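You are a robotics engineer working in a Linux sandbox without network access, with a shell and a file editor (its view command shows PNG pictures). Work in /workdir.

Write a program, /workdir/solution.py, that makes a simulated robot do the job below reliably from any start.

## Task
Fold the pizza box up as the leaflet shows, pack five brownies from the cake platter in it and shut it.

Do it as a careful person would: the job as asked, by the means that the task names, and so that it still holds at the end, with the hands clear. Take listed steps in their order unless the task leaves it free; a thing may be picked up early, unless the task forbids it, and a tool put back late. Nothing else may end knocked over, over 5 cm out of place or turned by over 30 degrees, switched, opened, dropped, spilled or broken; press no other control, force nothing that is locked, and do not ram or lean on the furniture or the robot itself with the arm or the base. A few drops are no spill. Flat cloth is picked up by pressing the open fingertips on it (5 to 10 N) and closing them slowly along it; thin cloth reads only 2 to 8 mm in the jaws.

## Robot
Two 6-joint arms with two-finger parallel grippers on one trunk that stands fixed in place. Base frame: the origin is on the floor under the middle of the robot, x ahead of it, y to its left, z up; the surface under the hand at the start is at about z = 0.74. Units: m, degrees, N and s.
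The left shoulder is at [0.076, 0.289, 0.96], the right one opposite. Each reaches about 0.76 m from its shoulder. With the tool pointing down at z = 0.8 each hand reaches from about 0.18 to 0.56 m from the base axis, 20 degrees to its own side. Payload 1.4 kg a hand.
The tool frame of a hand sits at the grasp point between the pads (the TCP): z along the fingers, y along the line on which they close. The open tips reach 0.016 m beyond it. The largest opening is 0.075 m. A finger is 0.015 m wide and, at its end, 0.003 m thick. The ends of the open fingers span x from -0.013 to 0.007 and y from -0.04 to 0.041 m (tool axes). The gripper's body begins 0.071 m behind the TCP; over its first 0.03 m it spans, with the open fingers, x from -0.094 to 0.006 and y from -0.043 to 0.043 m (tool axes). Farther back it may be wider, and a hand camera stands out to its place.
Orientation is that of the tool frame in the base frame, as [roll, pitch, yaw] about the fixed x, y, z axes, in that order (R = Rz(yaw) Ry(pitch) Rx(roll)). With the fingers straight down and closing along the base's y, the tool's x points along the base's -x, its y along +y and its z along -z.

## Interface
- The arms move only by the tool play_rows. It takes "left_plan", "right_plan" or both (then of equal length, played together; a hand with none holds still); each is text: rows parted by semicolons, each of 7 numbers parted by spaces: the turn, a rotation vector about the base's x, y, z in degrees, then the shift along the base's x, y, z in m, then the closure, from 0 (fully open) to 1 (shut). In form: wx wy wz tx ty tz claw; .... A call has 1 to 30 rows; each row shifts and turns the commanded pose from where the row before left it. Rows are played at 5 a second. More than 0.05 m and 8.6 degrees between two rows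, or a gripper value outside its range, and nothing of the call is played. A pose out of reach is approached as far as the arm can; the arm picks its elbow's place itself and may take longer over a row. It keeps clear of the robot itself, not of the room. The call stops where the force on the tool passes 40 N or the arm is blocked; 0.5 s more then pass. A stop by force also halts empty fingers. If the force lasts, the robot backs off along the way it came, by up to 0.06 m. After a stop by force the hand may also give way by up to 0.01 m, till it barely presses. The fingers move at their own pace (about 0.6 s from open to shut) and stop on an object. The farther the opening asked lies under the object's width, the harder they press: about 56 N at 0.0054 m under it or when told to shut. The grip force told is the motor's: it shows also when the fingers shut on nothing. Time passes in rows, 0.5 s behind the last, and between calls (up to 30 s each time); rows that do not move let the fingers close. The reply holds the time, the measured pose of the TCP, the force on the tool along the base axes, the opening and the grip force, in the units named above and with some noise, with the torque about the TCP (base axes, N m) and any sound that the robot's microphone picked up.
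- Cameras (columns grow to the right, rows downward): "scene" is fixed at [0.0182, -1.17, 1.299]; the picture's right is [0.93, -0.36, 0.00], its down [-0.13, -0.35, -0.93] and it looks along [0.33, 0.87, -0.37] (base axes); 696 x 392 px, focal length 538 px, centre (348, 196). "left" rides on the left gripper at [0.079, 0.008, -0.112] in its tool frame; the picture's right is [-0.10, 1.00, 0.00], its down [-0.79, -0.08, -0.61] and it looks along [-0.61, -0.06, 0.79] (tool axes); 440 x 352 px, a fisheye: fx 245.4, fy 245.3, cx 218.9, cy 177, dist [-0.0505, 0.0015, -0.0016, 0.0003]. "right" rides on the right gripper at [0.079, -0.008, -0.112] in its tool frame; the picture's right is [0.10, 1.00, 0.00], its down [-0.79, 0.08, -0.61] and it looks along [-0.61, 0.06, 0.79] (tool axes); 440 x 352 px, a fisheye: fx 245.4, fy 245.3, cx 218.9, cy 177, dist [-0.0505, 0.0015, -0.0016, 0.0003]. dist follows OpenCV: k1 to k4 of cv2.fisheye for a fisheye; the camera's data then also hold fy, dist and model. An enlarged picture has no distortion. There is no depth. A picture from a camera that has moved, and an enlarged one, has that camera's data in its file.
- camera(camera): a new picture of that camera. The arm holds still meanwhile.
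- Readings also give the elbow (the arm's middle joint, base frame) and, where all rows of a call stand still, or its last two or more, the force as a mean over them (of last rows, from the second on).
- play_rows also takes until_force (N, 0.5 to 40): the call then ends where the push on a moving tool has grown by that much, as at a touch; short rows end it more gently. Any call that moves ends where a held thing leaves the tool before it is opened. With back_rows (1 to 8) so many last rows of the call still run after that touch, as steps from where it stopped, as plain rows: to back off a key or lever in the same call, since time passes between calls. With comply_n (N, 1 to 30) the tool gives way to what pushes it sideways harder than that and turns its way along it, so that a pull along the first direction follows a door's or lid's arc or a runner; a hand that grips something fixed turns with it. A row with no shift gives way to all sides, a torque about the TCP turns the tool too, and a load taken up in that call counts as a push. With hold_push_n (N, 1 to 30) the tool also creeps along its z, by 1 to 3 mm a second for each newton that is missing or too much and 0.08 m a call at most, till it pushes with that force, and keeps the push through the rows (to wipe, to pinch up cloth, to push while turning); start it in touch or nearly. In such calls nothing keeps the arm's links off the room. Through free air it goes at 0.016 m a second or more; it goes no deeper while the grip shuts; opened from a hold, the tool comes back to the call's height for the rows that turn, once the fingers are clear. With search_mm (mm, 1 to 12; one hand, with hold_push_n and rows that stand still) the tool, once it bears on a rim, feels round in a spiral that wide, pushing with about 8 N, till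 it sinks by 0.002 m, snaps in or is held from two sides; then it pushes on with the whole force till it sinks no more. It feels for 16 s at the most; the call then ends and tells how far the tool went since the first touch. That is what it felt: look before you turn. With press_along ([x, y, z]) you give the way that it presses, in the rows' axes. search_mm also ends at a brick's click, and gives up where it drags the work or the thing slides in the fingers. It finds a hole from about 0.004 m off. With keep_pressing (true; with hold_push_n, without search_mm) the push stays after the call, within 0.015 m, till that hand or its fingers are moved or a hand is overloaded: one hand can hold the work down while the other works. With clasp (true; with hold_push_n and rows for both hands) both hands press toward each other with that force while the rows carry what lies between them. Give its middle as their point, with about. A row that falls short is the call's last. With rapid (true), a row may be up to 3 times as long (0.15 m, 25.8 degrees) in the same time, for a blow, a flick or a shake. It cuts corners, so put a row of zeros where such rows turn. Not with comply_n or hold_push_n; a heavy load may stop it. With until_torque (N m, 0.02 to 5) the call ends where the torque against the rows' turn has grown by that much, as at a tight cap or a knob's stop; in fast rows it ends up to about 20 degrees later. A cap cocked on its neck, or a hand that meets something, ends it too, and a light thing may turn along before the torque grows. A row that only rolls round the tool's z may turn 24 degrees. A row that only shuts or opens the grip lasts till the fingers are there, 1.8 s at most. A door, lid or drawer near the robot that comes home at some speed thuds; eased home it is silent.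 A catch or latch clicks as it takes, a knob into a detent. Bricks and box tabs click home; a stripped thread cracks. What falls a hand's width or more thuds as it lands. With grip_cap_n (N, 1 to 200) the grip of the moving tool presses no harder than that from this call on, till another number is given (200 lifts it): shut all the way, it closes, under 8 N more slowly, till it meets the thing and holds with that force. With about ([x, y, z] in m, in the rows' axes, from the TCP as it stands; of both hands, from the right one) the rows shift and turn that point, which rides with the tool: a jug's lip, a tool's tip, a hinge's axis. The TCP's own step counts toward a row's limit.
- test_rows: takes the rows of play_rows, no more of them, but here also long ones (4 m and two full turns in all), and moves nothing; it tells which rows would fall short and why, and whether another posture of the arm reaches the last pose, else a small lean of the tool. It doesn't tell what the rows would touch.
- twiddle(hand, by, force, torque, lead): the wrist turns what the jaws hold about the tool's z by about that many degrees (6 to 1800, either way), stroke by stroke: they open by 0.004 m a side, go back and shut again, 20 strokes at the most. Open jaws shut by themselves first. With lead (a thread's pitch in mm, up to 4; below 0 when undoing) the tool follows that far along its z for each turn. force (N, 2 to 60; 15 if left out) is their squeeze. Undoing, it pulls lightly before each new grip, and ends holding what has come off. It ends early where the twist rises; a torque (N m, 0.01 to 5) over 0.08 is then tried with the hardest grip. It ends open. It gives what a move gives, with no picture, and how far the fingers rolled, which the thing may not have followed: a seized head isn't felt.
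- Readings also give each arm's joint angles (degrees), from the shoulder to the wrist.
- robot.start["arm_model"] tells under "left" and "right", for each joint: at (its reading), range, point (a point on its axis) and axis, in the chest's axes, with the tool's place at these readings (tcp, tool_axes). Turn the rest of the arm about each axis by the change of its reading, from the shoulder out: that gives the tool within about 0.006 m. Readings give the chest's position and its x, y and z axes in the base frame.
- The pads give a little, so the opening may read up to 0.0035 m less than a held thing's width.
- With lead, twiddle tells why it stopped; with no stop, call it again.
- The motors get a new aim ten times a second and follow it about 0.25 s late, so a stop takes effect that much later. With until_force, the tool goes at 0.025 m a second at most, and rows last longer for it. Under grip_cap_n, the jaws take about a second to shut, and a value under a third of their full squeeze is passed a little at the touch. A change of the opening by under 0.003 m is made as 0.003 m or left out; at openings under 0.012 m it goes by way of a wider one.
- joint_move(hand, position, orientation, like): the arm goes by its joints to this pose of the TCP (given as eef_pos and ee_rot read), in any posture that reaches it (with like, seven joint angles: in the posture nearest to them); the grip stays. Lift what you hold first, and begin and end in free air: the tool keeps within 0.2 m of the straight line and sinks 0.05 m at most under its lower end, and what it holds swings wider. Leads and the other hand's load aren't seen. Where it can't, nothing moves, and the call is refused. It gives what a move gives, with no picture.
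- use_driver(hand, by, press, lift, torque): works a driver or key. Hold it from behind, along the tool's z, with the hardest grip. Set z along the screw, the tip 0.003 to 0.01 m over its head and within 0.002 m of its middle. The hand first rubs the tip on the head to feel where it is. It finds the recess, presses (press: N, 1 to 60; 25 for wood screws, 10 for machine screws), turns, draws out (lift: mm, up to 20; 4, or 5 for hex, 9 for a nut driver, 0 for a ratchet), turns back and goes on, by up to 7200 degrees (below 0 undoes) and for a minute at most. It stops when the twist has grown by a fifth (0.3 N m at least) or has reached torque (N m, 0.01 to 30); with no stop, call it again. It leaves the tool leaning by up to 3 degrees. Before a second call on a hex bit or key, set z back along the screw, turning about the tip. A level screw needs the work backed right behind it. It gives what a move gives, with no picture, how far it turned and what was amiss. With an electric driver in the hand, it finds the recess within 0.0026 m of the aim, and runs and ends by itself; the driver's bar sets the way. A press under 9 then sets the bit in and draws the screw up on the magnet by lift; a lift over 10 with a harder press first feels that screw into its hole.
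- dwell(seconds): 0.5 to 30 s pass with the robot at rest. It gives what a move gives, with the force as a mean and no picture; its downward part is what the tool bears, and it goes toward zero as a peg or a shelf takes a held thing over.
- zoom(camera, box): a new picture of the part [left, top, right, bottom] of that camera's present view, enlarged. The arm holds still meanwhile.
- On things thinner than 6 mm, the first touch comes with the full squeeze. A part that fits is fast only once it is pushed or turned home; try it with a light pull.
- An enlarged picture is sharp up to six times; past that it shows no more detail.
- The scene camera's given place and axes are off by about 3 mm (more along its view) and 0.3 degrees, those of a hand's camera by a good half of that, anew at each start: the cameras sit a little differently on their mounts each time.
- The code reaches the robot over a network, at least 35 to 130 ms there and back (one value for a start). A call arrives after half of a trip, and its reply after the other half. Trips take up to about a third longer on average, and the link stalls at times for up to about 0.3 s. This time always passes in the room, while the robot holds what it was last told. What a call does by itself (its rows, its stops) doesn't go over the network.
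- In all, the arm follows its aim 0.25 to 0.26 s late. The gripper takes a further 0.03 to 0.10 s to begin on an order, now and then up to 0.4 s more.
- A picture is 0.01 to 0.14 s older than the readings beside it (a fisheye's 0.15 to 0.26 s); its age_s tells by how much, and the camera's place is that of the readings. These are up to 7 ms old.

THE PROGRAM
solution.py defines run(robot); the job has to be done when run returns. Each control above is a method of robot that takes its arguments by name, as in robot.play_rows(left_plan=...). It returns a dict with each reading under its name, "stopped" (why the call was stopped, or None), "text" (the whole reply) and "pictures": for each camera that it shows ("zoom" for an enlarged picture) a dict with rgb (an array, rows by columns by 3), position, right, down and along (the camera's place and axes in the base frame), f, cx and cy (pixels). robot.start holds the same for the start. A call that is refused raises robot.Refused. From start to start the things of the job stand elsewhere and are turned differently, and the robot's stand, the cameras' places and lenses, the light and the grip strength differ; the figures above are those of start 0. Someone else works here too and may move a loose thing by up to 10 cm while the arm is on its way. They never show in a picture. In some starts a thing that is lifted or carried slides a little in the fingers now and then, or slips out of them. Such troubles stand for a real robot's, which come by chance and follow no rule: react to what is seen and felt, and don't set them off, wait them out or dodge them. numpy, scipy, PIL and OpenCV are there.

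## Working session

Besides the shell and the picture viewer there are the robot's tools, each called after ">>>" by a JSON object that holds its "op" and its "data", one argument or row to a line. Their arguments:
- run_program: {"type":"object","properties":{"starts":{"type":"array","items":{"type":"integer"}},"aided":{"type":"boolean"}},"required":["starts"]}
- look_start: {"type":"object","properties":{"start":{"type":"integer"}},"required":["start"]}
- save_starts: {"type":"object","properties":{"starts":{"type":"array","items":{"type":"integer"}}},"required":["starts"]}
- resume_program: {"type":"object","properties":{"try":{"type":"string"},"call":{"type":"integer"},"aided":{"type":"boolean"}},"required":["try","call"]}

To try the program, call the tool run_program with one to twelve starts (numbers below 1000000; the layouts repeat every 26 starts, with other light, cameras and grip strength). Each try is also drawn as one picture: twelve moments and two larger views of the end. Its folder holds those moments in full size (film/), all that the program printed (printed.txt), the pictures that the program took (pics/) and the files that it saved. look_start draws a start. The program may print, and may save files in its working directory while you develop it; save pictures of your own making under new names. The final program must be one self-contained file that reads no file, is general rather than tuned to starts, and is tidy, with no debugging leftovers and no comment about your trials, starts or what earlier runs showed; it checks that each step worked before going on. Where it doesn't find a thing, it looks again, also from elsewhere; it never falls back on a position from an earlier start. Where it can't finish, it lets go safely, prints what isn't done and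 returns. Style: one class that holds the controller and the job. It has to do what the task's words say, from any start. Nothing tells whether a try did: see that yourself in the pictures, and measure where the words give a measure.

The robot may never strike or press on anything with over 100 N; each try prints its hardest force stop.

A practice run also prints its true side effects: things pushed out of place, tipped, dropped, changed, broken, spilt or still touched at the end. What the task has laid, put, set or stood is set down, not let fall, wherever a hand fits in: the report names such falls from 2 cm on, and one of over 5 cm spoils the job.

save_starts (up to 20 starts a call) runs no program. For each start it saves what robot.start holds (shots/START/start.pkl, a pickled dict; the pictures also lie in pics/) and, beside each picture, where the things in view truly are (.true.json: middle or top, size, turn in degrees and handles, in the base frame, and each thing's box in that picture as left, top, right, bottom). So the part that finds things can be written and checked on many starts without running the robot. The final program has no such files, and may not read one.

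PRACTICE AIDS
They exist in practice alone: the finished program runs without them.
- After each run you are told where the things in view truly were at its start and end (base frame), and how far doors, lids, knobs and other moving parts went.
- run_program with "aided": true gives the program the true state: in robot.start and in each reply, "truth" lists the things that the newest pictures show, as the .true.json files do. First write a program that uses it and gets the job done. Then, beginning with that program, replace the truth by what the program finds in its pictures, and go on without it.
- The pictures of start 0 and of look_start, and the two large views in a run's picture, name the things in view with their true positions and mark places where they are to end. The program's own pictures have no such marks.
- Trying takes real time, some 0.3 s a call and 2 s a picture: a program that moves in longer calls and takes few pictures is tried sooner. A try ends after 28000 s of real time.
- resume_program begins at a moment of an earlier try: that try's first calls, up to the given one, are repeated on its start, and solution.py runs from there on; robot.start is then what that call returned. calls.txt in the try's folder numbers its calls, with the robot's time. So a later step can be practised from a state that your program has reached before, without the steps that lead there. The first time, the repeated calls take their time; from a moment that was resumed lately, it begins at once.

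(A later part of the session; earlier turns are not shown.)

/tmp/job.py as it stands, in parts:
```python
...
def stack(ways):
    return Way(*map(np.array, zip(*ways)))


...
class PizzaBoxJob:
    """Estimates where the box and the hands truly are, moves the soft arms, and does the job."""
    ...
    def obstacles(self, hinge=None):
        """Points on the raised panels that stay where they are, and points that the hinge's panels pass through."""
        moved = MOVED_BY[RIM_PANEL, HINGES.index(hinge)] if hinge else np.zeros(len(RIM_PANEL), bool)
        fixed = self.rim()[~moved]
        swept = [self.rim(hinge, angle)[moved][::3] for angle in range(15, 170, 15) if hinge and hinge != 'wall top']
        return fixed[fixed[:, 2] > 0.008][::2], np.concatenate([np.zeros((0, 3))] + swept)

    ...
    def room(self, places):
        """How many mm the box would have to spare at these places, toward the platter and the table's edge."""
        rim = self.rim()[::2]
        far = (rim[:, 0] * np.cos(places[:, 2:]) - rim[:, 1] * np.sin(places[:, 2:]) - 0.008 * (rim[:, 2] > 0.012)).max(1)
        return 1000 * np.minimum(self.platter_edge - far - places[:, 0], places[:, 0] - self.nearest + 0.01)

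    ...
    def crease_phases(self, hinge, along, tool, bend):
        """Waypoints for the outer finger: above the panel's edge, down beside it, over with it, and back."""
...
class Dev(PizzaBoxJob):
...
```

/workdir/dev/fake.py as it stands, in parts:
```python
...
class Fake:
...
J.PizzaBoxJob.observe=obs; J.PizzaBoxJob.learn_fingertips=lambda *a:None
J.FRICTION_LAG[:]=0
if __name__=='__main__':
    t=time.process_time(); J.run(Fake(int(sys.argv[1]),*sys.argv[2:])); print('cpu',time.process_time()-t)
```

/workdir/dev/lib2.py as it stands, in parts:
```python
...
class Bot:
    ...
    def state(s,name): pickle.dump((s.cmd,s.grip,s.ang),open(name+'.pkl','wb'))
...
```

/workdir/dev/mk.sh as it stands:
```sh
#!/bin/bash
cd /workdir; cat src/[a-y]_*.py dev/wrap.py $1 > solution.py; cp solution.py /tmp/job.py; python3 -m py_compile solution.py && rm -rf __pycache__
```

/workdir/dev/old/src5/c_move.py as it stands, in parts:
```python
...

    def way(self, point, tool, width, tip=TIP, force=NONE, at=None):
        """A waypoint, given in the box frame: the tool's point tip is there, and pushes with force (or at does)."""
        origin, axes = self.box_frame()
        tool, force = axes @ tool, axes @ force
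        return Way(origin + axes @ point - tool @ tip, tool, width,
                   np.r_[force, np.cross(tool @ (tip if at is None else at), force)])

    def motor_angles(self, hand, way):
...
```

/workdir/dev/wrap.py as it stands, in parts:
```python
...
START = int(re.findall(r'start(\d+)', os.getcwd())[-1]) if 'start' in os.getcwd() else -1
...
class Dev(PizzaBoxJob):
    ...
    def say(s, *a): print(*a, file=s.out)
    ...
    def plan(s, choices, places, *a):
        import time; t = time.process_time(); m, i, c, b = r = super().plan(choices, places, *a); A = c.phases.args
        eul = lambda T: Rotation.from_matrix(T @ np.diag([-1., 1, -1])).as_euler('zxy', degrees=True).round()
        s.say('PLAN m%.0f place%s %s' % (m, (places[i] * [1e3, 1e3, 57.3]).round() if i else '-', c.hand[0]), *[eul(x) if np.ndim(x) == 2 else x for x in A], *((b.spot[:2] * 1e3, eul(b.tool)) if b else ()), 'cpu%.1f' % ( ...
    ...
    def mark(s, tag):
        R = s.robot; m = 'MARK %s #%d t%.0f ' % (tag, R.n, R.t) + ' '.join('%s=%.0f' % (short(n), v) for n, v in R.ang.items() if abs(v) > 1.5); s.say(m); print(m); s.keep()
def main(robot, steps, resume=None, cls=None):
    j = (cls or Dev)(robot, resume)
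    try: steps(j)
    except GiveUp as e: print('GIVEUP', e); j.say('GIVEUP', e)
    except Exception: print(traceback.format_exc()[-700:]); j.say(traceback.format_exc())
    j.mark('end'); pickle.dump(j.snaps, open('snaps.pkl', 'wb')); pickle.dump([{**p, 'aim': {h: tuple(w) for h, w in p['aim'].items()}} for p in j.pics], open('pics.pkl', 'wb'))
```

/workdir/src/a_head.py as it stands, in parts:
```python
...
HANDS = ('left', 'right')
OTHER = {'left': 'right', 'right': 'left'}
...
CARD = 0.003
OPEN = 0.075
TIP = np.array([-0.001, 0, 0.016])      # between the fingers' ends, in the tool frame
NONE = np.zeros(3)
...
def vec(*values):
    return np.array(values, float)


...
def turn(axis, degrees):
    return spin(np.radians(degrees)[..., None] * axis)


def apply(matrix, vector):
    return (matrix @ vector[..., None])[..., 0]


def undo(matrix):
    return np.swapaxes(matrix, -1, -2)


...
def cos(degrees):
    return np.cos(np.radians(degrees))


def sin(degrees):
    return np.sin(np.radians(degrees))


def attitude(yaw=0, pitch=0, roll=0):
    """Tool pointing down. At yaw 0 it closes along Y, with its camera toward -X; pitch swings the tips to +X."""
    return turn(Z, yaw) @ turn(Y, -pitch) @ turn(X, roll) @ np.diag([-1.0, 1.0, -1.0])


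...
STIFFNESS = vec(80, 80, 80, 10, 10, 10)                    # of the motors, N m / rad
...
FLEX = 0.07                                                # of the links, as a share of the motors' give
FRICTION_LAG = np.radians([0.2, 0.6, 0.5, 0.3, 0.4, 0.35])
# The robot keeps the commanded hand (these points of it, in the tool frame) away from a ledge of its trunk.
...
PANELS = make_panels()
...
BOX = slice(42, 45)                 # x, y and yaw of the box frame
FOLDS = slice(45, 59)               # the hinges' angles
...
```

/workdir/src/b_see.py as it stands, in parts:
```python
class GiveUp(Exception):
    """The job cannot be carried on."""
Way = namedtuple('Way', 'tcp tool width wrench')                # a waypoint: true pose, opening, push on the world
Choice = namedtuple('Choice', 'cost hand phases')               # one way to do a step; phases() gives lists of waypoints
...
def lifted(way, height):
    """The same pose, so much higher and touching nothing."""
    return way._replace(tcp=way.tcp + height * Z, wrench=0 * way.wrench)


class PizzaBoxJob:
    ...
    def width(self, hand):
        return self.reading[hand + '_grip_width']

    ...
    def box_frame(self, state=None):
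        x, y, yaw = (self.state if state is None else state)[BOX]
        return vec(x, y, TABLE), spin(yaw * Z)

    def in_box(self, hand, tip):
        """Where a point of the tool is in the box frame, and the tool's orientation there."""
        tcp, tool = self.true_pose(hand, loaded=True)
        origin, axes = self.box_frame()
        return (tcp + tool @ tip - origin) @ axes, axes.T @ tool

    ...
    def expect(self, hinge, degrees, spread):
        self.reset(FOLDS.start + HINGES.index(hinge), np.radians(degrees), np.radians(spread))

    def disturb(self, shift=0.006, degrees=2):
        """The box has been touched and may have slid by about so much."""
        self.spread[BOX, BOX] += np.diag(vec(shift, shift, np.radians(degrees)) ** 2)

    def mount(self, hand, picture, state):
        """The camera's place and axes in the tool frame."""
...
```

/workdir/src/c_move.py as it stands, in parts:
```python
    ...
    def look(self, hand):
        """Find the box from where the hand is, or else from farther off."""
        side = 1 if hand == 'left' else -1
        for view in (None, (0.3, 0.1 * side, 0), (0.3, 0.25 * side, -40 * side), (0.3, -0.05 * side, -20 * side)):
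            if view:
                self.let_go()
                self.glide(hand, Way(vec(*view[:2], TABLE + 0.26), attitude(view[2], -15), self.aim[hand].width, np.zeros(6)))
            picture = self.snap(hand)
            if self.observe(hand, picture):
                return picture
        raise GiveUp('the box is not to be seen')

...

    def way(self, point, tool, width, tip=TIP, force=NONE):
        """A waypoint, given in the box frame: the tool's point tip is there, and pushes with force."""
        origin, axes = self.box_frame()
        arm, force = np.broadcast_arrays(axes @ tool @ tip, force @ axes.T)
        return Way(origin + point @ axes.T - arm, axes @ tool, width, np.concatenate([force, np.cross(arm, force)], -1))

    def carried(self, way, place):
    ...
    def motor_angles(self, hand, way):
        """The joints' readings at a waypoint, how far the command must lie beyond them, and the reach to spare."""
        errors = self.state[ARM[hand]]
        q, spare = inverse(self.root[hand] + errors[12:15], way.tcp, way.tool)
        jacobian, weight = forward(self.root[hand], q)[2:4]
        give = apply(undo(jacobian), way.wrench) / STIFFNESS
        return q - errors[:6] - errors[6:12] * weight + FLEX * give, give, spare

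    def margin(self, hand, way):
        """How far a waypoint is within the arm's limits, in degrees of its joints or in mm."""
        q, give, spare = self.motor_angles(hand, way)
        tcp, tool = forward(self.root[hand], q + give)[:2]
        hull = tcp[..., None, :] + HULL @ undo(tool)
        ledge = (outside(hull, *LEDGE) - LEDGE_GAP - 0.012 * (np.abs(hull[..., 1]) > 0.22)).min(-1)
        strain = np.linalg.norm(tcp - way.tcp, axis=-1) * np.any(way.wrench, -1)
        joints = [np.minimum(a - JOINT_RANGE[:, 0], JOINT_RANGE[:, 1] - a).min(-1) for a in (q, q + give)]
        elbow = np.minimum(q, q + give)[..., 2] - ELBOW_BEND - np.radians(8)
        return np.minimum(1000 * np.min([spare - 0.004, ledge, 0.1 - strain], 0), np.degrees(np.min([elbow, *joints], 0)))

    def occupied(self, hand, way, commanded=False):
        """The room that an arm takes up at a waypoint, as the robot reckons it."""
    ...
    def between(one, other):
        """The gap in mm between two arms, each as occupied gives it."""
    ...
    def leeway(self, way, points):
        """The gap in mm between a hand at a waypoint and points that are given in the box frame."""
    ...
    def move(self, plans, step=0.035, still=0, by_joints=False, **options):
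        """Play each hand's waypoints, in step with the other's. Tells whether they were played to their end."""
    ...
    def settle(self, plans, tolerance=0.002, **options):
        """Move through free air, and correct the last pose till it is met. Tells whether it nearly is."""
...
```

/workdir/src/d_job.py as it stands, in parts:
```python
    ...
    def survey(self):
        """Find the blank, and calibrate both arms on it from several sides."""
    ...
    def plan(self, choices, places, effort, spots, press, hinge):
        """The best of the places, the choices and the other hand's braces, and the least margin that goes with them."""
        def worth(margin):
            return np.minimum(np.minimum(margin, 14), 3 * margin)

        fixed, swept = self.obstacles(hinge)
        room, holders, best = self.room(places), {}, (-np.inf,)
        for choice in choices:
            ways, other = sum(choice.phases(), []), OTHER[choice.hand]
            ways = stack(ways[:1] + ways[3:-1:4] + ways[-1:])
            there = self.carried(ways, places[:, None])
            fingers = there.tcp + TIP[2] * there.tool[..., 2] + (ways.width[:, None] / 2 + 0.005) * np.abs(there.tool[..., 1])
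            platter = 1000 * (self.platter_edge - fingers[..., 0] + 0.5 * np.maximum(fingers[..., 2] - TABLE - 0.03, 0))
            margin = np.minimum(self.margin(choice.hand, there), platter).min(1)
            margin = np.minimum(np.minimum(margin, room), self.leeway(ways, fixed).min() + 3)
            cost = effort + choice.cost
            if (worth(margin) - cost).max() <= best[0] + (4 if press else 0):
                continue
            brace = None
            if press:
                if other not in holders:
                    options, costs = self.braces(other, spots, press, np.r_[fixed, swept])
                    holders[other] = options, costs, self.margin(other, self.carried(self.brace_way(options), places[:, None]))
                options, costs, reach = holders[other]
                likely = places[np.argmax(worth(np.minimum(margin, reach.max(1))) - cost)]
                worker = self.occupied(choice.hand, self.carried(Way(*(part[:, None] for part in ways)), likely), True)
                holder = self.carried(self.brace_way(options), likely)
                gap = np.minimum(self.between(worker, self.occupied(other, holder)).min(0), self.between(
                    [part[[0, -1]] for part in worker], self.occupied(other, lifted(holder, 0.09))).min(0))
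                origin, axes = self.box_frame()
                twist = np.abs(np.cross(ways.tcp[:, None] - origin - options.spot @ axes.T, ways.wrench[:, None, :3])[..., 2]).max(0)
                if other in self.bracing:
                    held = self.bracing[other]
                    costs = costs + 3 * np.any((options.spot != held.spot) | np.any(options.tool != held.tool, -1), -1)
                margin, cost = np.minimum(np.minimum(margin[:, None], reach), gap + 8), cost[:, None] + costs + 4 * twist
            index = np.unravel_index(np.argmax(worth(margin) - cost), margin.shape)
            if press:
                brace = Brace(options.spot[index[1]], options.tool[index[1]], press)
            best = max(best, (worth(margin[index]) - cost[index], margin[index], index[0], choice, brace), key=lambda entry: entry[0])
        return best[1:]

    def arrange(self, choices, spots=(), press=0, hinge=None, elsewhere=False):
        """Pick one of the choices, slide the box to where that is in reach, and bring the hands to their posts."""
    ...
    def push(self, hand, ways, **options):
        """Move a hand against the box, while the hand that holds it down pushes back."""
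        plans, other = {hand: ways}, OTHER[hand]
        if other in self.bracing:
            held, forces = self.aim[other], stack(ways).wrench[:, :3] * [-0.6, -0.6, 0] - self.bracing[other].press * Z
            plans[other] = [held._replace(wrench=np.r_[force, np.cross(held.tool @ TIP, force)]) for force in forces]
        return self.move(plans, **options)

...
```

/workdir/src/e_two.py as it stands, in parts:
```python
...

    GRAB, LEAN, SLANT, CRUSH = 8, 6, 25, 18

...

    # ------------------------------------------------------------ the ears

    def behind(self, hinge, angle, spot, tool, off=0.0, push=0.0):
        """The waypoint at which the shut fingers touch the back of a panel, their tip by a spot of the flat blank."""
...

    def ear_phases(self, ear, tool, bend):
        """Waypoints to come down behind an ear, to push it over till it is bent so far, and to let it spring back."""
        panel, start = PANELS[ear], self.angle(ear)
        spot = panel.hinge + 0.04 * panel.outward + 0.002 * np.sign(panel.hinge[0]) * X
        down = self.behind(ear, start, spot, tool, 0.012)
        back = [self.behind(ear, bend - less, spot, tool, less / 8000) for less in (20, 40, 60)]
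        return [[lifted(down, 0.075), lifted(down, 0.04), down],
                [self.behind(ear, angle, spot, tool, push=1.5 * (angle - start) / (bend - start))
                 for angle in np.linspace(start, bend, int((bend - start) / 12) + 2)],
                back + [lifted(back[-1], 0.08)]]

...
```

```bash
cd /workdir; cat > dev/snap.py <<'EOF'
# load a snapshot of a run into a job object:  j=load('035',20,31)
import sys,os,pickle,numpy as np
sys.path.insert(0,'/workdir/dev'); import fake; J=fake.J
def load(run,start,call): return J.Dev(fake.Fake(start,run,call),run)
EOF
cd dev; python3 - <<'EOF'
from snap import *
j=load('035',20,31); print(j.platter_edge,j.nearest,j.state[J.BOX]*[1e3,1e3,57]); print(np.degrees(j.state[:6]),np.degrees(j.state[21:27]))
ph=j.crease_phases('far side',0.04,J.attitude(-90),168); w=J.stack(sum(ph,[]))
print(j.margin('left',w)); q,g,sp=j.motor_angles('left',w); print(np.degrees(q[:8]),sp*1e3)
print(j.leeway(w,j.obstacles('far side')[0]), j.room(j.state[J.BOX][None]))
EOF
```

```text
0.5933619901552568 0.3301619901552569 [351.   18.9   3.8]
[ 2.  -0.   0.5 -1.4  0.6  2.1] [ 0.2 -0.4  0.6 -5.6  0.1 -0.6]
[  2.7  17.   18.1  18.7  18.7  16.    9.1 -15.6  -8.6   7.5   9.6  10.9  11.9  12.9  14.2  15.9  17.1  18.4  19.4  20.2  21.4  22.8  24.5  25.7  25.8  14.7   9.3  22.   33.6  30.   27.1  24.2  24.3  11.5]
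[[-34.4  65.   35.   85.3   2.9  51.9]
 [-34.4  67.7  46.7  71.    2.9  51.9]
 [-34.4  68.3  47.2  69.9   2.9  51.9]
 [-34.4  68.6  47.5  69.3   2.9  51.9]
 [-34.4  68.7  47.5  69.3   3.   51.9]
 [-35.   66.4  52.1  67.3   3.2  51.3]
 [-35.   66.5  52.2  67.8   3.4  51.2]
 [-35.1  66.5  52.2  68.1   3.6  51.1]] [ 9.4 21.9 22.6 22.9 22.9 29.4 29.4 29.4 29.4 29.2 29.8 31.2 33.5 36.4 40.4 45.5 51.2 57.4 62.9 67.3 71.8 76.3 80.6 84.7 88.4 91.6 94.3 96.2 94.5 87.1 77.1 66.1 58.5 41.8]
[1095.3 1022.2 1014.8 1010.8 1010.8 1010.  1010.  1010.  1010.  1017.6 1024.9 1031.8 1038.  1043.6 1047.1 1047.6 1047.1 1045.4 1043.8 1043.1 1041.5 1039.1 1035.8 1031.8 1027.1 1021.9 1016.3 1010.3 1015.7 1028.9 1038.6
 1043.4 1044.4 1114. ] [30.8]
```

```bash
cd /workdir; python3 - <<'EOF'
s=open('src/d_job.py').read()
s=s.replace("""            ways, other = sum(choice.phases(), []), OTHER[choice.hand]
            ways = stack(ways[:1] + ways[3:-1:4] + ways[-1:])
""","""            phases, other = choice.phases(), OTHER[choice.hand]
            ways = stack(phases[0][:1] + [way for phase in phases[1:] for way in phase[::-6][::-1]])
""")
s=s.replace("""                gap = np.minimum(self.between(worker, self.occupied(other, holder)).min(0), self.between(
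                    [part[[0, -1]] for part in worker], self.occupied(other, lifted(holder, 0.09))).min(0))
""","""                gap = np.min([*self.between(worker, self.occupied(other, holder)),
                              *self.between(worker, self.occupied(other, holder, True)),
                              *self.between([part[[0, -1]] for part in worker], self.occupied(other, lifted(holder, 0.09)))], 0)
""")
s=s.replace("gap + 8), cost","gap + 4), cost")
open('src/d_job.py','w').write(s)
s=open('src/c_move.py').read()
s=s.replace("TABLE + 0.26), attitude(view[2], -15)","TABLE + 0.23), attitude(view[2], -10)")
s=s.replace("""        give = apply(undo(jacobian), way.wrench) / STIFFNESS
""","""        give = apply(undo(jacobian), way.wrench) / STIFFNESS
        strain = np.linalg.norm(apply(jacobian[..., :3, :], give), axis=-1)
        give = give * (MOST_STRAIN / np.maximum(strain, MOST_STRAIN))[..., None]
""")
s=s.replace("""FLEX * give, give, spare
""","""FLEX * give, give, np.minimum(spare - 0.004, 0.4 * (0.125 - strain))
""")
s=s.replace("""        strain = np.linalg.norm(tcp - way.tcp, axis=-1) * np.any(way.wrench, -1)
""","")
s=s.replace("1000 * np.min([spare - 0.004, ledge, 0.1 - strain], 0)","1000 * np.minimum(spare, ledge)")
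s=s.replace("""    def way(self, point, tool, width, tip=TIP, force=NONE):
        \"\"\"A waypoint, given in the box frame: the tool's point tip is there, and pushes with force.\"\"\"
        origin, axes = self.box_frame()
        arm, force = np.broadcast_arrays(axes @ tool @ tip, force @ axes.T)
        return Way(origin + point @ axes.T - arm, axes @ tool, width, np.concatenate([force, np.cross(arm, force)], -1))
""","""    def way(self, point, tool, width, tip=TIP, force=NONE, at=None):
        \"\"\"A waypoint, given in the box frame: the tool's point tip is there, and pushes with force (or at does).\"\"\"
        origin, axes = self.box_frame()
        tool = axes @ tool
        arm, force = np.broadcast_arrays(tool @ (tip if at is None else at), force @ axes.T)
        return Way(origin + point @ axes.T - tool @ tip, tool, width, np.concatenate([force, np.cross(arm, force)], -1))
""")
open('src/c_move.py','w').write(s)
s=open('src/a_head.py').read()
s=s.replace("FRICTION_LAG =","MOST_STRAIN = 0.084                                        # a command farther from the tool counts as a blocked arm\nFRICTION_LAG =")
open('src/a_head.py','w').write(s)
s=open('src/b_see.py').read()
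s=s.replace("""        self.spread[BOX, BOX] += np.diag(vec(shift, shift, np.radians(degrees)) ** 2)
""","""        self.spread[BOX, BOX] += np.diag(vec(shift, shift, np.radians(degrees)) ** 2)
        self.spread[FOLDS, FOLDS] += np.diag(np.radians(1.5 * (self.state[FOLDS] > 0.1)) ** 2)
""")
open('src/b_see.py','w').write(s)
s=open('src/e_two.py').read()
a=s.index("    GRAB, LEAN"); b=s.index("    # ------------------------------------------------------------ the ears")
s=s[:a]+'''    GRAB, LEAN, CRUSH, PINCH, TOP = 7, 6, 22, 13, 34

    @staticmethod
    def crease_line(hinge, along):
        """A point on a crease, the way across it to the panel's edge, and how far that is."""
        panel = PANELS[hinge]
        return (panel.hinge + along * np.abs(np.cross(panel.outward, Z)) + CARD / 2 * Z, panel.outward,
                ((panel.outline - panel.hinge) @ panel.outward).max() - 0.003 * (hinge == 'inner wall'))

    def pinch_phases(self, hinge, along, tool):
        """Waypoints to stand astride of a flat panel, to pinch it, to lean so that its edge lifts, and to let go."""
        origin, out, radius = self.crease_line(hinge, along)
        inset, outer = 0.0705 - radius, np.sign(tool[:, 1] @ out)

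        def at(lean, width, press=0, shared=0, up=0.0, squeeze=0):
            inner_tip, outer_tip = (vec(-0.001, side * (width / 2 + 0.001), TIP[2]) for side in (-outer, outer))
            return self.way(origin - inset * out + (CARD / 2 + up) * Z, turn(np.cross(out, Z), lean) @ tool, width - squeeze,
                            inner_tip, -press * (Z + 0.15 * (lean > 0) * out), inner_tip + shared * (outer_tip - inner_tip))

        return [[at(0, OPEN, up=0.085), at(-2.3, OPEN, up=0.012)],
                [at(-2.3, OPEN, up=up) for up in (0.008, 0.004, 0)] + [at(-2.3, OPEN, press, 0.3) for press in (4, 9, 14, 20)],
                [at(-2.3, OPEN, 20, 0.3, squeeze=0.0165)] * 4,
                [at(lean, 0.069, 20 - lean / 5, squeeze=0.02) for lean in np.linspace(0, self.TOP, 7)[1:]],
                [at(self.TOP, 0.072, 7), at(self.TOP, OPEN, 4), at(self.TOP, OPEN, up=0.005), at(15, OPEN, up=0.03), at(0, OPEN, up=0.085)]]

    def pinch(self, hand, phases):
        above, down, grip, lean, away = phases
        if self.settle({hand: above[1:]}, 0.0025) and self.move({hand: down}) and self.move({hand: grip}, grip_cap_n=self.PINCH):
            self.move({hand: lean}, step=0.05, grip_cap_n=self.PINCH)
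        self.settle({hand: away}, 0.03, grip_cap_n=200)
        self.disturb(0.004, 1.5)

    def sweep_phases(self, hinge, along, tool, bend):
        """Waypoints for the outer finger: down beside a panel whose edge is off the table, over with it, and back."""
        origin, out, radius = self.crease_line(hinge, along)
        tool = turn(np.cross(Z, out), self.LEAN) @ tool
        tip = vec(-0.001, np.sign(tool[:, 1] @ out) * OPEN / 2, TIP[2])

        def at(angle, push=0.0, off=0.0, up=0.0):
            radial, back = cos(angle) * out + sin(angle) * Z, sin(angle) * out - cos(angle) * Z
            overlap = np.interp(angle, (50, 85), (radius * sin(10), 0.012)) * (radial if angle > 84 else Z + sin(self.LEAN) * out)
            turning = np.interp(angle, (10, 60, 90, 130, 160), (2.5, 3.5, 5, 6, self.CRUSH if 'side' in hinge else 8))
            slant = np.interp(angle, (10, 50, 84, 100), (np.degrees(np.arcsin(2.5 / self.GRAB)), 50, 84, 90))
            return self.way(origin + radius * radial + CARD / 2 * sin(angle) * back - overlap + off * out + up * Z,
                            tool, OPEN, tip, -push * turning * (back + radial * cos(slant) / sin(slant)))

        rest = 0.6 * (bend - 15) - 10 * ('side' in hinge)
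        return [[at(10, off=0.009, up=0.03), at(10, off=0.009, up=0.012)],
                [at(10, off=0.009), at(10), at(10, 0.5)] + [at(angle, 1) for angle in np.linspace(10, bend, 17)],
                [at(angle, 0.3) for angle in np.linspace(bend - 8, rest, 4)] + [at(rest, off=0.01), at(rest, off=0.01, up=0.07)]]

    def sweep(self, hand, hinge, phases):
        """Push a panel over. Tells how far it went, as the finger feels it."""
        above, over, back = phases
        if self.settle({hand: above}, 0.003):
            self.stroke(hand, over)
        origin, out, _ = self.crease_line(hinge, 0)
        tool = self.in_box(hand, TIP)[1]
        felt = self.in_box(hand, TIP + np.sign(tool[:, 1] @ out) * self.width(hand) / 2 * Y)[0] - origin
        self.push(hand, back[:-1])
        self.settle({hand: back[-1:]}, 0.03)
        self.disturb(0.005, 2)
        return np.degrees(np.arctan2(felt[2] - CARD / 2, felt @ out)) % 360

    def stroke(self, hand, over):
        self.push(hand, over, still=4)

    def crease_phases(self, hinge, along, tool, bend):
        return self.pinch_phases(hinge, along, tool) + self.sweep_phases(hinge, along, tool, bend)

    def crease(self, hinge, span, spots, goal, bend):
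        """Fold a panel over, far enough for it to spring back to goal."""
        for attempt in range(5):
            choices = [Choice(10 * abs(along), hand, partial(self.crease_phases, hinge, along, attitude(yaw), bend))
                       for along, hand, yaw in product(span, HANDS, (90, -90) if PANELS[hinge].outward[0] else (0, 180))]
            choice = self.arrange(choices, spots, 22, hinge, elsewhere=attempt == 2)
            hand, flat = choice.hand, self.angle(hinge) < 45
            if flat:
                self.pinch(hand, choice.phases()[:5])
                self.expect(hinge, 10, 4)
                self.look(hand)
            felt = self.sweep(hand, hinge, choice.phases()[5:])
            self.say('felt', felt)
            if 'side' in hinge and flat and felt > 164:
                self.expect(hinge, 5, 4)
            else:
                self.expect(hinge, *((0.6 * (min(felt, 148) - 10), 5) if 'side' in hinge else (60, 20)))
            self.look(hand)
            if self.angle(hinge) > goal:
                return
        raise GiveUp('the %s does not stay up' % hinge)

'''+s[b:]
a=s.index("    def ear_phases")
s=s[:a]+'''    def nudge_phases(self, hinge, spot, tool, bend, rest):
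        """Waypoints to come down behind a standing panel, to push it till it is bent so far, and to let it spring back."""
        start = self.angle(hinge)
        down = self.behind(hinge, start, spot, tool, 0.012)
        back = [self.behind(hinge, bend + share * (rest - bend), spot, tool, 0.008 * share) for share in (0.33, 0.67, 1)]
        return [[lifted(down, 0.075), lifted(down, 0.04)], [down],
                [self.behind(hinge, angle, spot, tool, push=1.5 * (angle - start) / (bend - start))
                 for angle in np.linspace(start, bend, int(abs(bend - start) / 12) + 2)],
                back + [lifted(back[-1], 0.08)]]

    def nudge(self, hand, hinge, spot, tools, bend, rest):
        """Push a standing panel over with the shut fingers, in the best of some (cost, orientation) pairs."""
        choices = [Choice(cost, hand, partial(self.nudge_phases, hinge, spot, tool, bend, rest)) for cost, tool in tools]
        spots = list(product((0, -0.03), np.array([0.04, 0.07, 0.135]) * (-1 if hand == 'left' else 1)))
        above, down, over, back = self.arrange(choices, spots, 14, hinge if 'ear' in hinge else None).phases()
        if self.settle({hand: above[1:]}, 0.004) and self.move({hand: down}, step=0.02):
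            self.move({hand: over}, still=2)
        self.settle({hand: back}, 0.03)
        self.disturb(0.003, 1)

    def fold_ear(self, ear, bend):
        """Fold an ear in, with the fingers turned to lie flat on it at the end."""
        panel = PANELS[ear]
        across, along = np.sign(panel.hinge[:2])
        hand = 'left' if along > 0 else 'right'
        tools = [(0.2 * pitch + 0.05 * (60 - yaw), turn(Y, -pitch) @ attitude(yaw * across * along))
                 for pitch, yaw in product((0, 15, 30), (60, 30, 0))]
        self.nudge(hand, ear, panel.hinge + 0.04 * panel.outward + 0.002 * across * X, tools, bend, 0.6 * (bend - 15) + 8)
        self.expect(ear, 0.6 * (bend - 15), 12)
        self.expect(panel.parent, min(self.angle(panel.parent), 75), 4)
        self.look(hand)

    def straighten(self, side):
        """Push a side upright, from where it springs back less far than it stood."""
        across = np.sign(PANELS[side].hinge[0])
        tools = [(0.1 * pitch + 0.02 * abs(yaw), turn(Y, -pitch) @ attitude(yaw)) for pitch, yaw in product((0, 15, 30), (0, 45, -45, 90))]
        self.nudge('left', side, vec(across * 0.135, 0.07, 0), tools, 98, 80)
        self.expect(side, 83, 4)

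    def fold_sides(self):
        for side, k in (('far', 1), ('near', -1)):
            self.crease(side + ' side', (0, 0.04, -0.04, 0.075, -0.075),
                        list(product((0.02 * k, -0.02 * k, -0.06 * k), (-0.085, -0.05, 0, 0.05, 0.085))), 72, 168)

    def fold_ears(self):
        for end, side in product(('back', 'front'), ('far', 'near')):
            self.fold_ear('%s %s ear' % (side, end), self.EAR)

    EAR = 155

    # ------------------------------------------------------------ the front wall

    def lift_inner_wall(self):
        for attempt in range(4):
            choices = [Choice(0, 'left', partial(self.pinch_phases, 'inner wall', 0, attitude(yaw))) for yaw in (0, 180)]
            choice = self.arrange(choices, list(product((0, -0.03), (-0.04, -0.07))), 14)
            self.pinch('left', choice.phases())
            self.expect('wall top', 12, 6)
            self.expect('inner wall', 5, 1)
            self.look('left')
            if self.angle('wall top') + self.angle('inner wall') > 10:
                return
        raise GiveUp('the inner wall does not come off the table')
'''
open('src/e_two.py','w').write(s)
s=open('dev/wrap.py').read()
s=s.replace("A = c.phases.args","A = c.phases.args[:4]")
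open('dev/wrap.py','w').write(s)
EOF
cat > /tmp/e.py <<'EOF'
class D2(Dev):
    out_dir=None
    def FINGER(s,h):
        if s.out_dir is None or s.width(h)<0.045: return 0
        T=s.in_box(h,TIP)[1]; return np.sign(T[:,1]@s.out_dir)*s.width(h)/2*Y
    def crease(s,hinge,*a):
        s.out_dir=PANELS[hinge].outward; super().crease(hinge,*a); s.out_dir=None; s.mark(hinge)
def steps(j):
    j.survey(); j.fold_sides(); j.EAR={1:150,4:160,6:160,20:140,13:150}.get(START,150); j.fold_ears(); j.mark('ears'); j.lift_inner_wall(); j.mark('iw')
    j.straighten('far side'); j.straighten('near side'); j.look('left')
def run(robot): main(robot,steps,cls=D2)
EOF
dev/mk.sh /tmp/e.py; for s in 1 6 13; do python3 dev/fake.py $s | tail -4; grep -v SEE /tmp/dry/log.txt | grep -E "PLAN|SLIDE|GIVE|Error|File" | cut -c1-200; done
```

```text
GIVEUP the far side does not stay up
MARK end #92 t144 
cpu 12.157989066999999
PLAN m14 place- r far side -0.075 [90.  0.  0.] 168 [-60.  85.] [45.  0.  0.] cpu1.5
PLAN m14 place- r far side -0.075 [90.  0.  0.] 168 [-60.  85.] [45.  0.  0.] cpu1.5
PLAN m14 place- r far side -0.075 [90.  0.  0.] 168 [-60.  85.] [45.  0.  0.] cpu1.5
PLAN m14 place[362.  50.   0.] l far side 0.075 [-90.   0.   0.] 168 [-60. -85.] [-45.   0.   0.] cpu3.3
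SLIDE to 362,50,0
PLAN m14 place- l far side 0.075 [-90.   0.   0.] 168 [-60. -85.] [-45.   0.   0.] cpu0.9
PLAN m14 place- l far side 0.075 [-90.   0.   0.] 168 [-60. -85.] [-45.   0.   0.] cpu1.0
PLAN m14 place- l far side 0.075 [-90.   0.   0.] 168 [-60. -85.] [-45.   0.   0.] cpu1.0
GIVEUP the far side does not stay up
GIVEUP the far side does not stay up
MARK end #100 t153 
cpu 20.124697294
PLAN m0 place- l far side 0.04 [-90.   0.   0.] 168 [-20. -85.] [ 0. 18.  0.] cpu2.2
PLAN m15 place[302.   0.   0.] l far side 0.04 [-90.   0.   0.] 168 [-20. -85.] [-45.  18.   0.] cpu4.0
SLIDE to 302,0,0
PLAN m15 place- l far side 0.04 [-90.   0.   0.] 168 [-20. -85.] [-45.  18.   0.] cpu1.7
PLAN m15 place- l far side 0.04 [-90.   0.   0.] 168 [-20. -85.] [-45.  18.   0.] cpu1.6
PLAN m15 place- l far side 0.04 [-90.   0.   0.] 168 [-20. -85.] [-45.  18.   0.] cpu1.6
PLAN m16 place[290.   0.   6.] l far side 0.04 [-90.   0.   0.] 168 [-20. -85.] [-45.  18.   0.] cpu3.0
SLIDE to 290,0,6
PLAN m17 place- l far side 0.04 [-90.   0.   0.] 168 [-20. -85.] [-45.  18.   0.] cpu1.6
PLAN m17 place- l far side 0.04 [-90.   0.   0.] 168 [-20. -85.] [-45.  18.   0.] cpu1.2
PLAN m17 place- l far side 0.04 [-90.   0.   0.] 168 [-20. -85.] [-45.  18.   0.] cpu1.6
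GIVEUP the far side does not stay up
GIVEUP the far side does not stay up
MARK end #100 t157 
cpu 15.59259331
PLAN m-24 place- r far side -0.075 [-90.   0.   0.] 168 [-60. -50.] [90.  0.  0.] cpu1.4
PLAN m10 place[424. 150.   6.] l far side 0.075 [-90.   0.   0.] 168 [-60. -85.] [0. 0. 0.] cpu1.5
SLIDE to 424,150,6
PLAN m10 place- l far side 0.075 [-90.   0.   0.] 168 [-60. -85.] [0. 0. 0.] cpu0.9
PLAN m10 place- l far side 0.075 [-90.   0.   0.] 168 [-60. -85.] [0. 0. 0.] cpu1.3
PLAN m10 place- l far side 0.075 [-90.   0.   0.] 168 [-60. -85.] [0. 0. 0.] cpu1.4
PLAN m5 place[436. 150.   0.] l far side 0.075 [90.  0.  0.] 168 [-20. -85.] [-45.   0.   0.] cpu1.6
SLIDE to 436,150,0
PLAN m5 place- l far side 0.075 [90.  0.  0.] 168 [-20. -85.] [-45.   0.   0.] cpu0.8
PLAN m5 place- l far side 0.075 [90.  0.  0.] 168 [-20. -85.] [-45.   0.   0.] cpu0.8
PLAN m5 place- l far side 0.075 [90.  0.  0.] 168 [-20. -85.] [-45.   0.   0.] cpu1.6
PLAN m5 place- l far side 0.075 [90.  0.  0.] 168 [-20. -85.] [-45.   0.   0.] cpu0.8
PLAN m5 place- l far side 0.075 [90.  0.  0.] 168 [-20. -85.] [-45.   0.   0.] cpu1.6
GIVEUP the far side does not stay up
```

```bash
cd /workdir; python3 - <<'EOF'
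s=open('dev/fake.py').read()
s=s.replace("J.FRICTION_LAG[:]=0","J.FRICTION_LAG[:]=0\n_sw=J.PizzaBoxJob.sweep\nJ.PizzaBoxJob.sweep=lambda s,*a:(_sw(s,*a),146)[1]")
open('dev/fake.py','w').write(s)
EOF
for s in 1 6 13; do python3 dev/fake.py $s | tail -3; grep -v SEE /tmp/dry/log.txt | grep -E "PLAN|SLIDE|GIVE|Error|File" | grep -v "^PLAN m-\?[0-9]* place\[" | cut -c1-200; done
```

```text
MARK iw #99 t154 
MARK end #116 t179 
cpu 7.8048156749999995
PLAN m14 place- r far side -0.075 [90.  0.  0.] 168 [-60.  85.] [45.  0.  0.] cpu1.1
PLAN m-14 place- r near side 0 [90.  0.  0.] 168 [20. 85.] [  0. -30.   0.] cpu0.7
SLIDE to 386,50,0
PLAN m14 place- l near side 0.04 [-90.   0.   0.] 168 [-20. -85.] [ 0. 30.  0.] cpu1.0
PLAN m17 place- r far back ear [ 0.1 -0.1  0. ] [-60.   0. -15.] 150 [  0. 135.] [0. 0. 0.] cpu0.3
PLAN m18 place- r near back ear [-0.1 -0.1  0. ] [60.  0.  0.] 150 [  0. 135.] [0. 0. 0.] cpu0.2
PLAN m14 place- l far front ear [0.1 0.1 0. ] [60.  0.  0.] 150 [   0. -135.] [0. 0. 0.] cpu0.2
PLAN m19 place- l near front ear [-0.1  0.1  0. ] [-60.   0.   0.] 150 [   0. -135.] [0. 0. 0.] cpu0.2
PLAN m3 place- l inner wall 0 [0. 0. 0.] [  0. -70.] [0. 0. 0.] cpu0.0
PLAN m3 place- l inner wall 0 [0. 0. 0.] [  0. -70.] [0. 0. 0.] cpu0.1
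PLAN m10 place- l far side [0.1 0.1 0. ] [90.  0.  0.] 98 [   0. -135.] [0. 0. 0.] cpu0.2
PLAN m23 place- l near side [-0.1  0.1  0. ] [0. 0. 0.] 98 [   0. -135.] [0. 0. 0.] cpu0.2
MARK iw #122 t183 
MARK end #157 t232 
cpu 16.645358617
PLAN m0 place- l far side 0.04 [-90.   0.   0.] 168 [-20. -85.] [ 0. 18.  0.] cpu1.5
SLIDE to 302,0,0
PLAN m15 place- l far side 0.04 [-90.   0.   0.] 168 [-20. -85.] [-45.  18.   0.] cpu1.7
PLAN m-49 place- l near side 0 [90.  0.  0.] 168 [20.  0.] [0. 0. 0.] cpu0.4
SLIDE to 362,50,-6
PLAN m4 place- r near side -0.04 [90.  0.  0.] 168 [20. 85.] [  0. -18.   0.] cpu1.1
PLAN m7 place- r far back ear [ 0.1 -0.1  0. ] [-60.   0.   0.] 160 [  0. 135.] [0. 0. 0.] cpu0.2
PLAN m7 place- r far back ear [ 0.1 -0.1  0. ] [-60.   0.   0.] 160 [  0. 135.] [0. 0. 0.] cpu0.4
PLAN m7 place- r near back ear [-0.1 -0.1  0. ] [30.  0.  0.] 160 [  0. 135.] [0. 0. 0.] cpu0.2
PLAN m7 place- r near back ear [-0.1 -0.1  0. ] [30.  0.  0.] 160 [  0. 135.] [0. 0. 0.] cpu0.5
PLAN m-22 place- l far front ear [0.1 0.1 0. ] [0. 0. 0.] 160 [  0. -40.] [0. 0. 0.] cpu0.3
SLIDE to 326,50,0
PLAN m11 place- l far front ear [0.1 0.1 0. ] [60.  0.  0.] 160 [   0. -135.] [0. 0. 0.] cpu0.2
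PLAN m-7 place- l near front ear [-0.1  0.1  0. ] [0. 0. 0.] 160 [   0. -135.] [0. 0. 0.] cpu0.3
SLIDE to 350,50,-6
PLAN m14 place- l near front ear [-0.1  0.1  0. ] [0. 0. 0.] 160 [-30. -70.] [0. 0. 0.] cpu0.2
PLAN m3 place- l inner wall 0 [0. 0. 0.] [-30. -70.] [0. 0. 0.] cpu0.0
PLAN m3 place- l inner wall 0 [0. 0. 0.] [-30. -70.] [0. 0. 0.] cpu0.1
PLAN m-2 place- l far side [0.1 0.1 0. ] [0. 0. 0.] 98 [-30. -70.] [0. 0. 0.] cpu0.1
SLIDE to 326,100,0
PLAN m11 place- l far side [0.1 0.1 0. ] [90.  0.  0.] 98 [   0. -135.] [0. 0. 0.] cpu0.2
PLAN m-2 place- l near side [-0.1  0.1  0. ] [0. 0. 0.] 98 [   0. -135.] [0. 0. 0.] cpu0.2
SLIDE to 338,100,-6
PLAN m22 place- l near side [-0.1  0.1  0. ] [0. 0. 0.] 98 [  0. -70.] [0. 0. 0.] cpu0.2
MARK iw #98 t155 
MARK end #115 t181 
cpu 10.617001372999999
PLAN m-24 place- r far side -0.075 [-90.   0.   0.] 168 [-60. -50.] [90.  0.  0.] cpu1.3
SLIDE to 424,150,6
PLAN m10 place- l far side 0.075 [-90.   0.   0.] 168 [-60. -85.] [0. 0. 0.] cpu1.0
PLAN m8 place- l near side 0.075 [90.  0.  0.] 168 [-20. -85.] [ 0. 18.  0.] cpu1.1
PLAN m8 place- l near side 0.075 [90.  0.  0.] 168 [-20. -85.] [ 0. 18.  0.] cpu2.1
PLAN m19 place- r far back ear [ 0.1 -0.1  0. ] [-60.   0. -30.] 150 [  0. 135.] [0. 0. 0.] cpu0.3
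PLAN m15 place- r near back ear [-0.1 -0.1  0. ] [ 60.   0. -15.] 150 [  0. 135.] [0. 0. 0.] cpu0.3
PLAN m12 place- l far front ear [0.1 0.1 0. ] [60.  0.  0.] 150 [ -30. -135.] [0. 0. 0.] cpu0.2
PLAN m19 place- l near front ear [-0.1  0.1  0. ] [-60.   0.   0.] 150 [ -30. -135.] [0. 0. 0.] cpu0.2
PLAN m3 place- l inner wall 0 [0. 0. 0.] [-30. -70.] [-45.   0.   0.] cpu0.0
PLAN m3 place- l inner wall 0 [0. 0. 0.] [-30. -70.] [-45.   0.   0.] cpu0.1
PLAN m11 place- l far side [0.1 0.1 0. ] [90.  0.  0.] 98 [-30. -70.] [-45.   0.   0.] cpu0.2
PLAN m19 place- l near side [-0.1  0.1  0. ] [0. 0. 0.] 98 [ -30. -135.] [0. 0. 0.] cpu0.2
```

```bash
cd /workdir; python3 - <<'EOF'
s=open('src/e_two.py').read()
s=s.replace("""partial(self.pinch_phases, 'inner wall', 0, attitude(yaw))) for yaw in (0, 180)]""","""partial(self.pinch_phases, 'inner wall', -0.018, attitude()))]""")
open('src/e_two.py','w').write(s)
EOF
dev/mk.sh /tmp/e.py; python3 dev/fake.py 1 | tail -1; grep -E "PLAN.*inner" /tmp/dry/log.txt
```

```text
cpu 6.685540703
PLAN m10 place- l inner wall -0.018 [0. 0. 0.] [-30. -70.] [0. 0. 0.] cpu0.0
```

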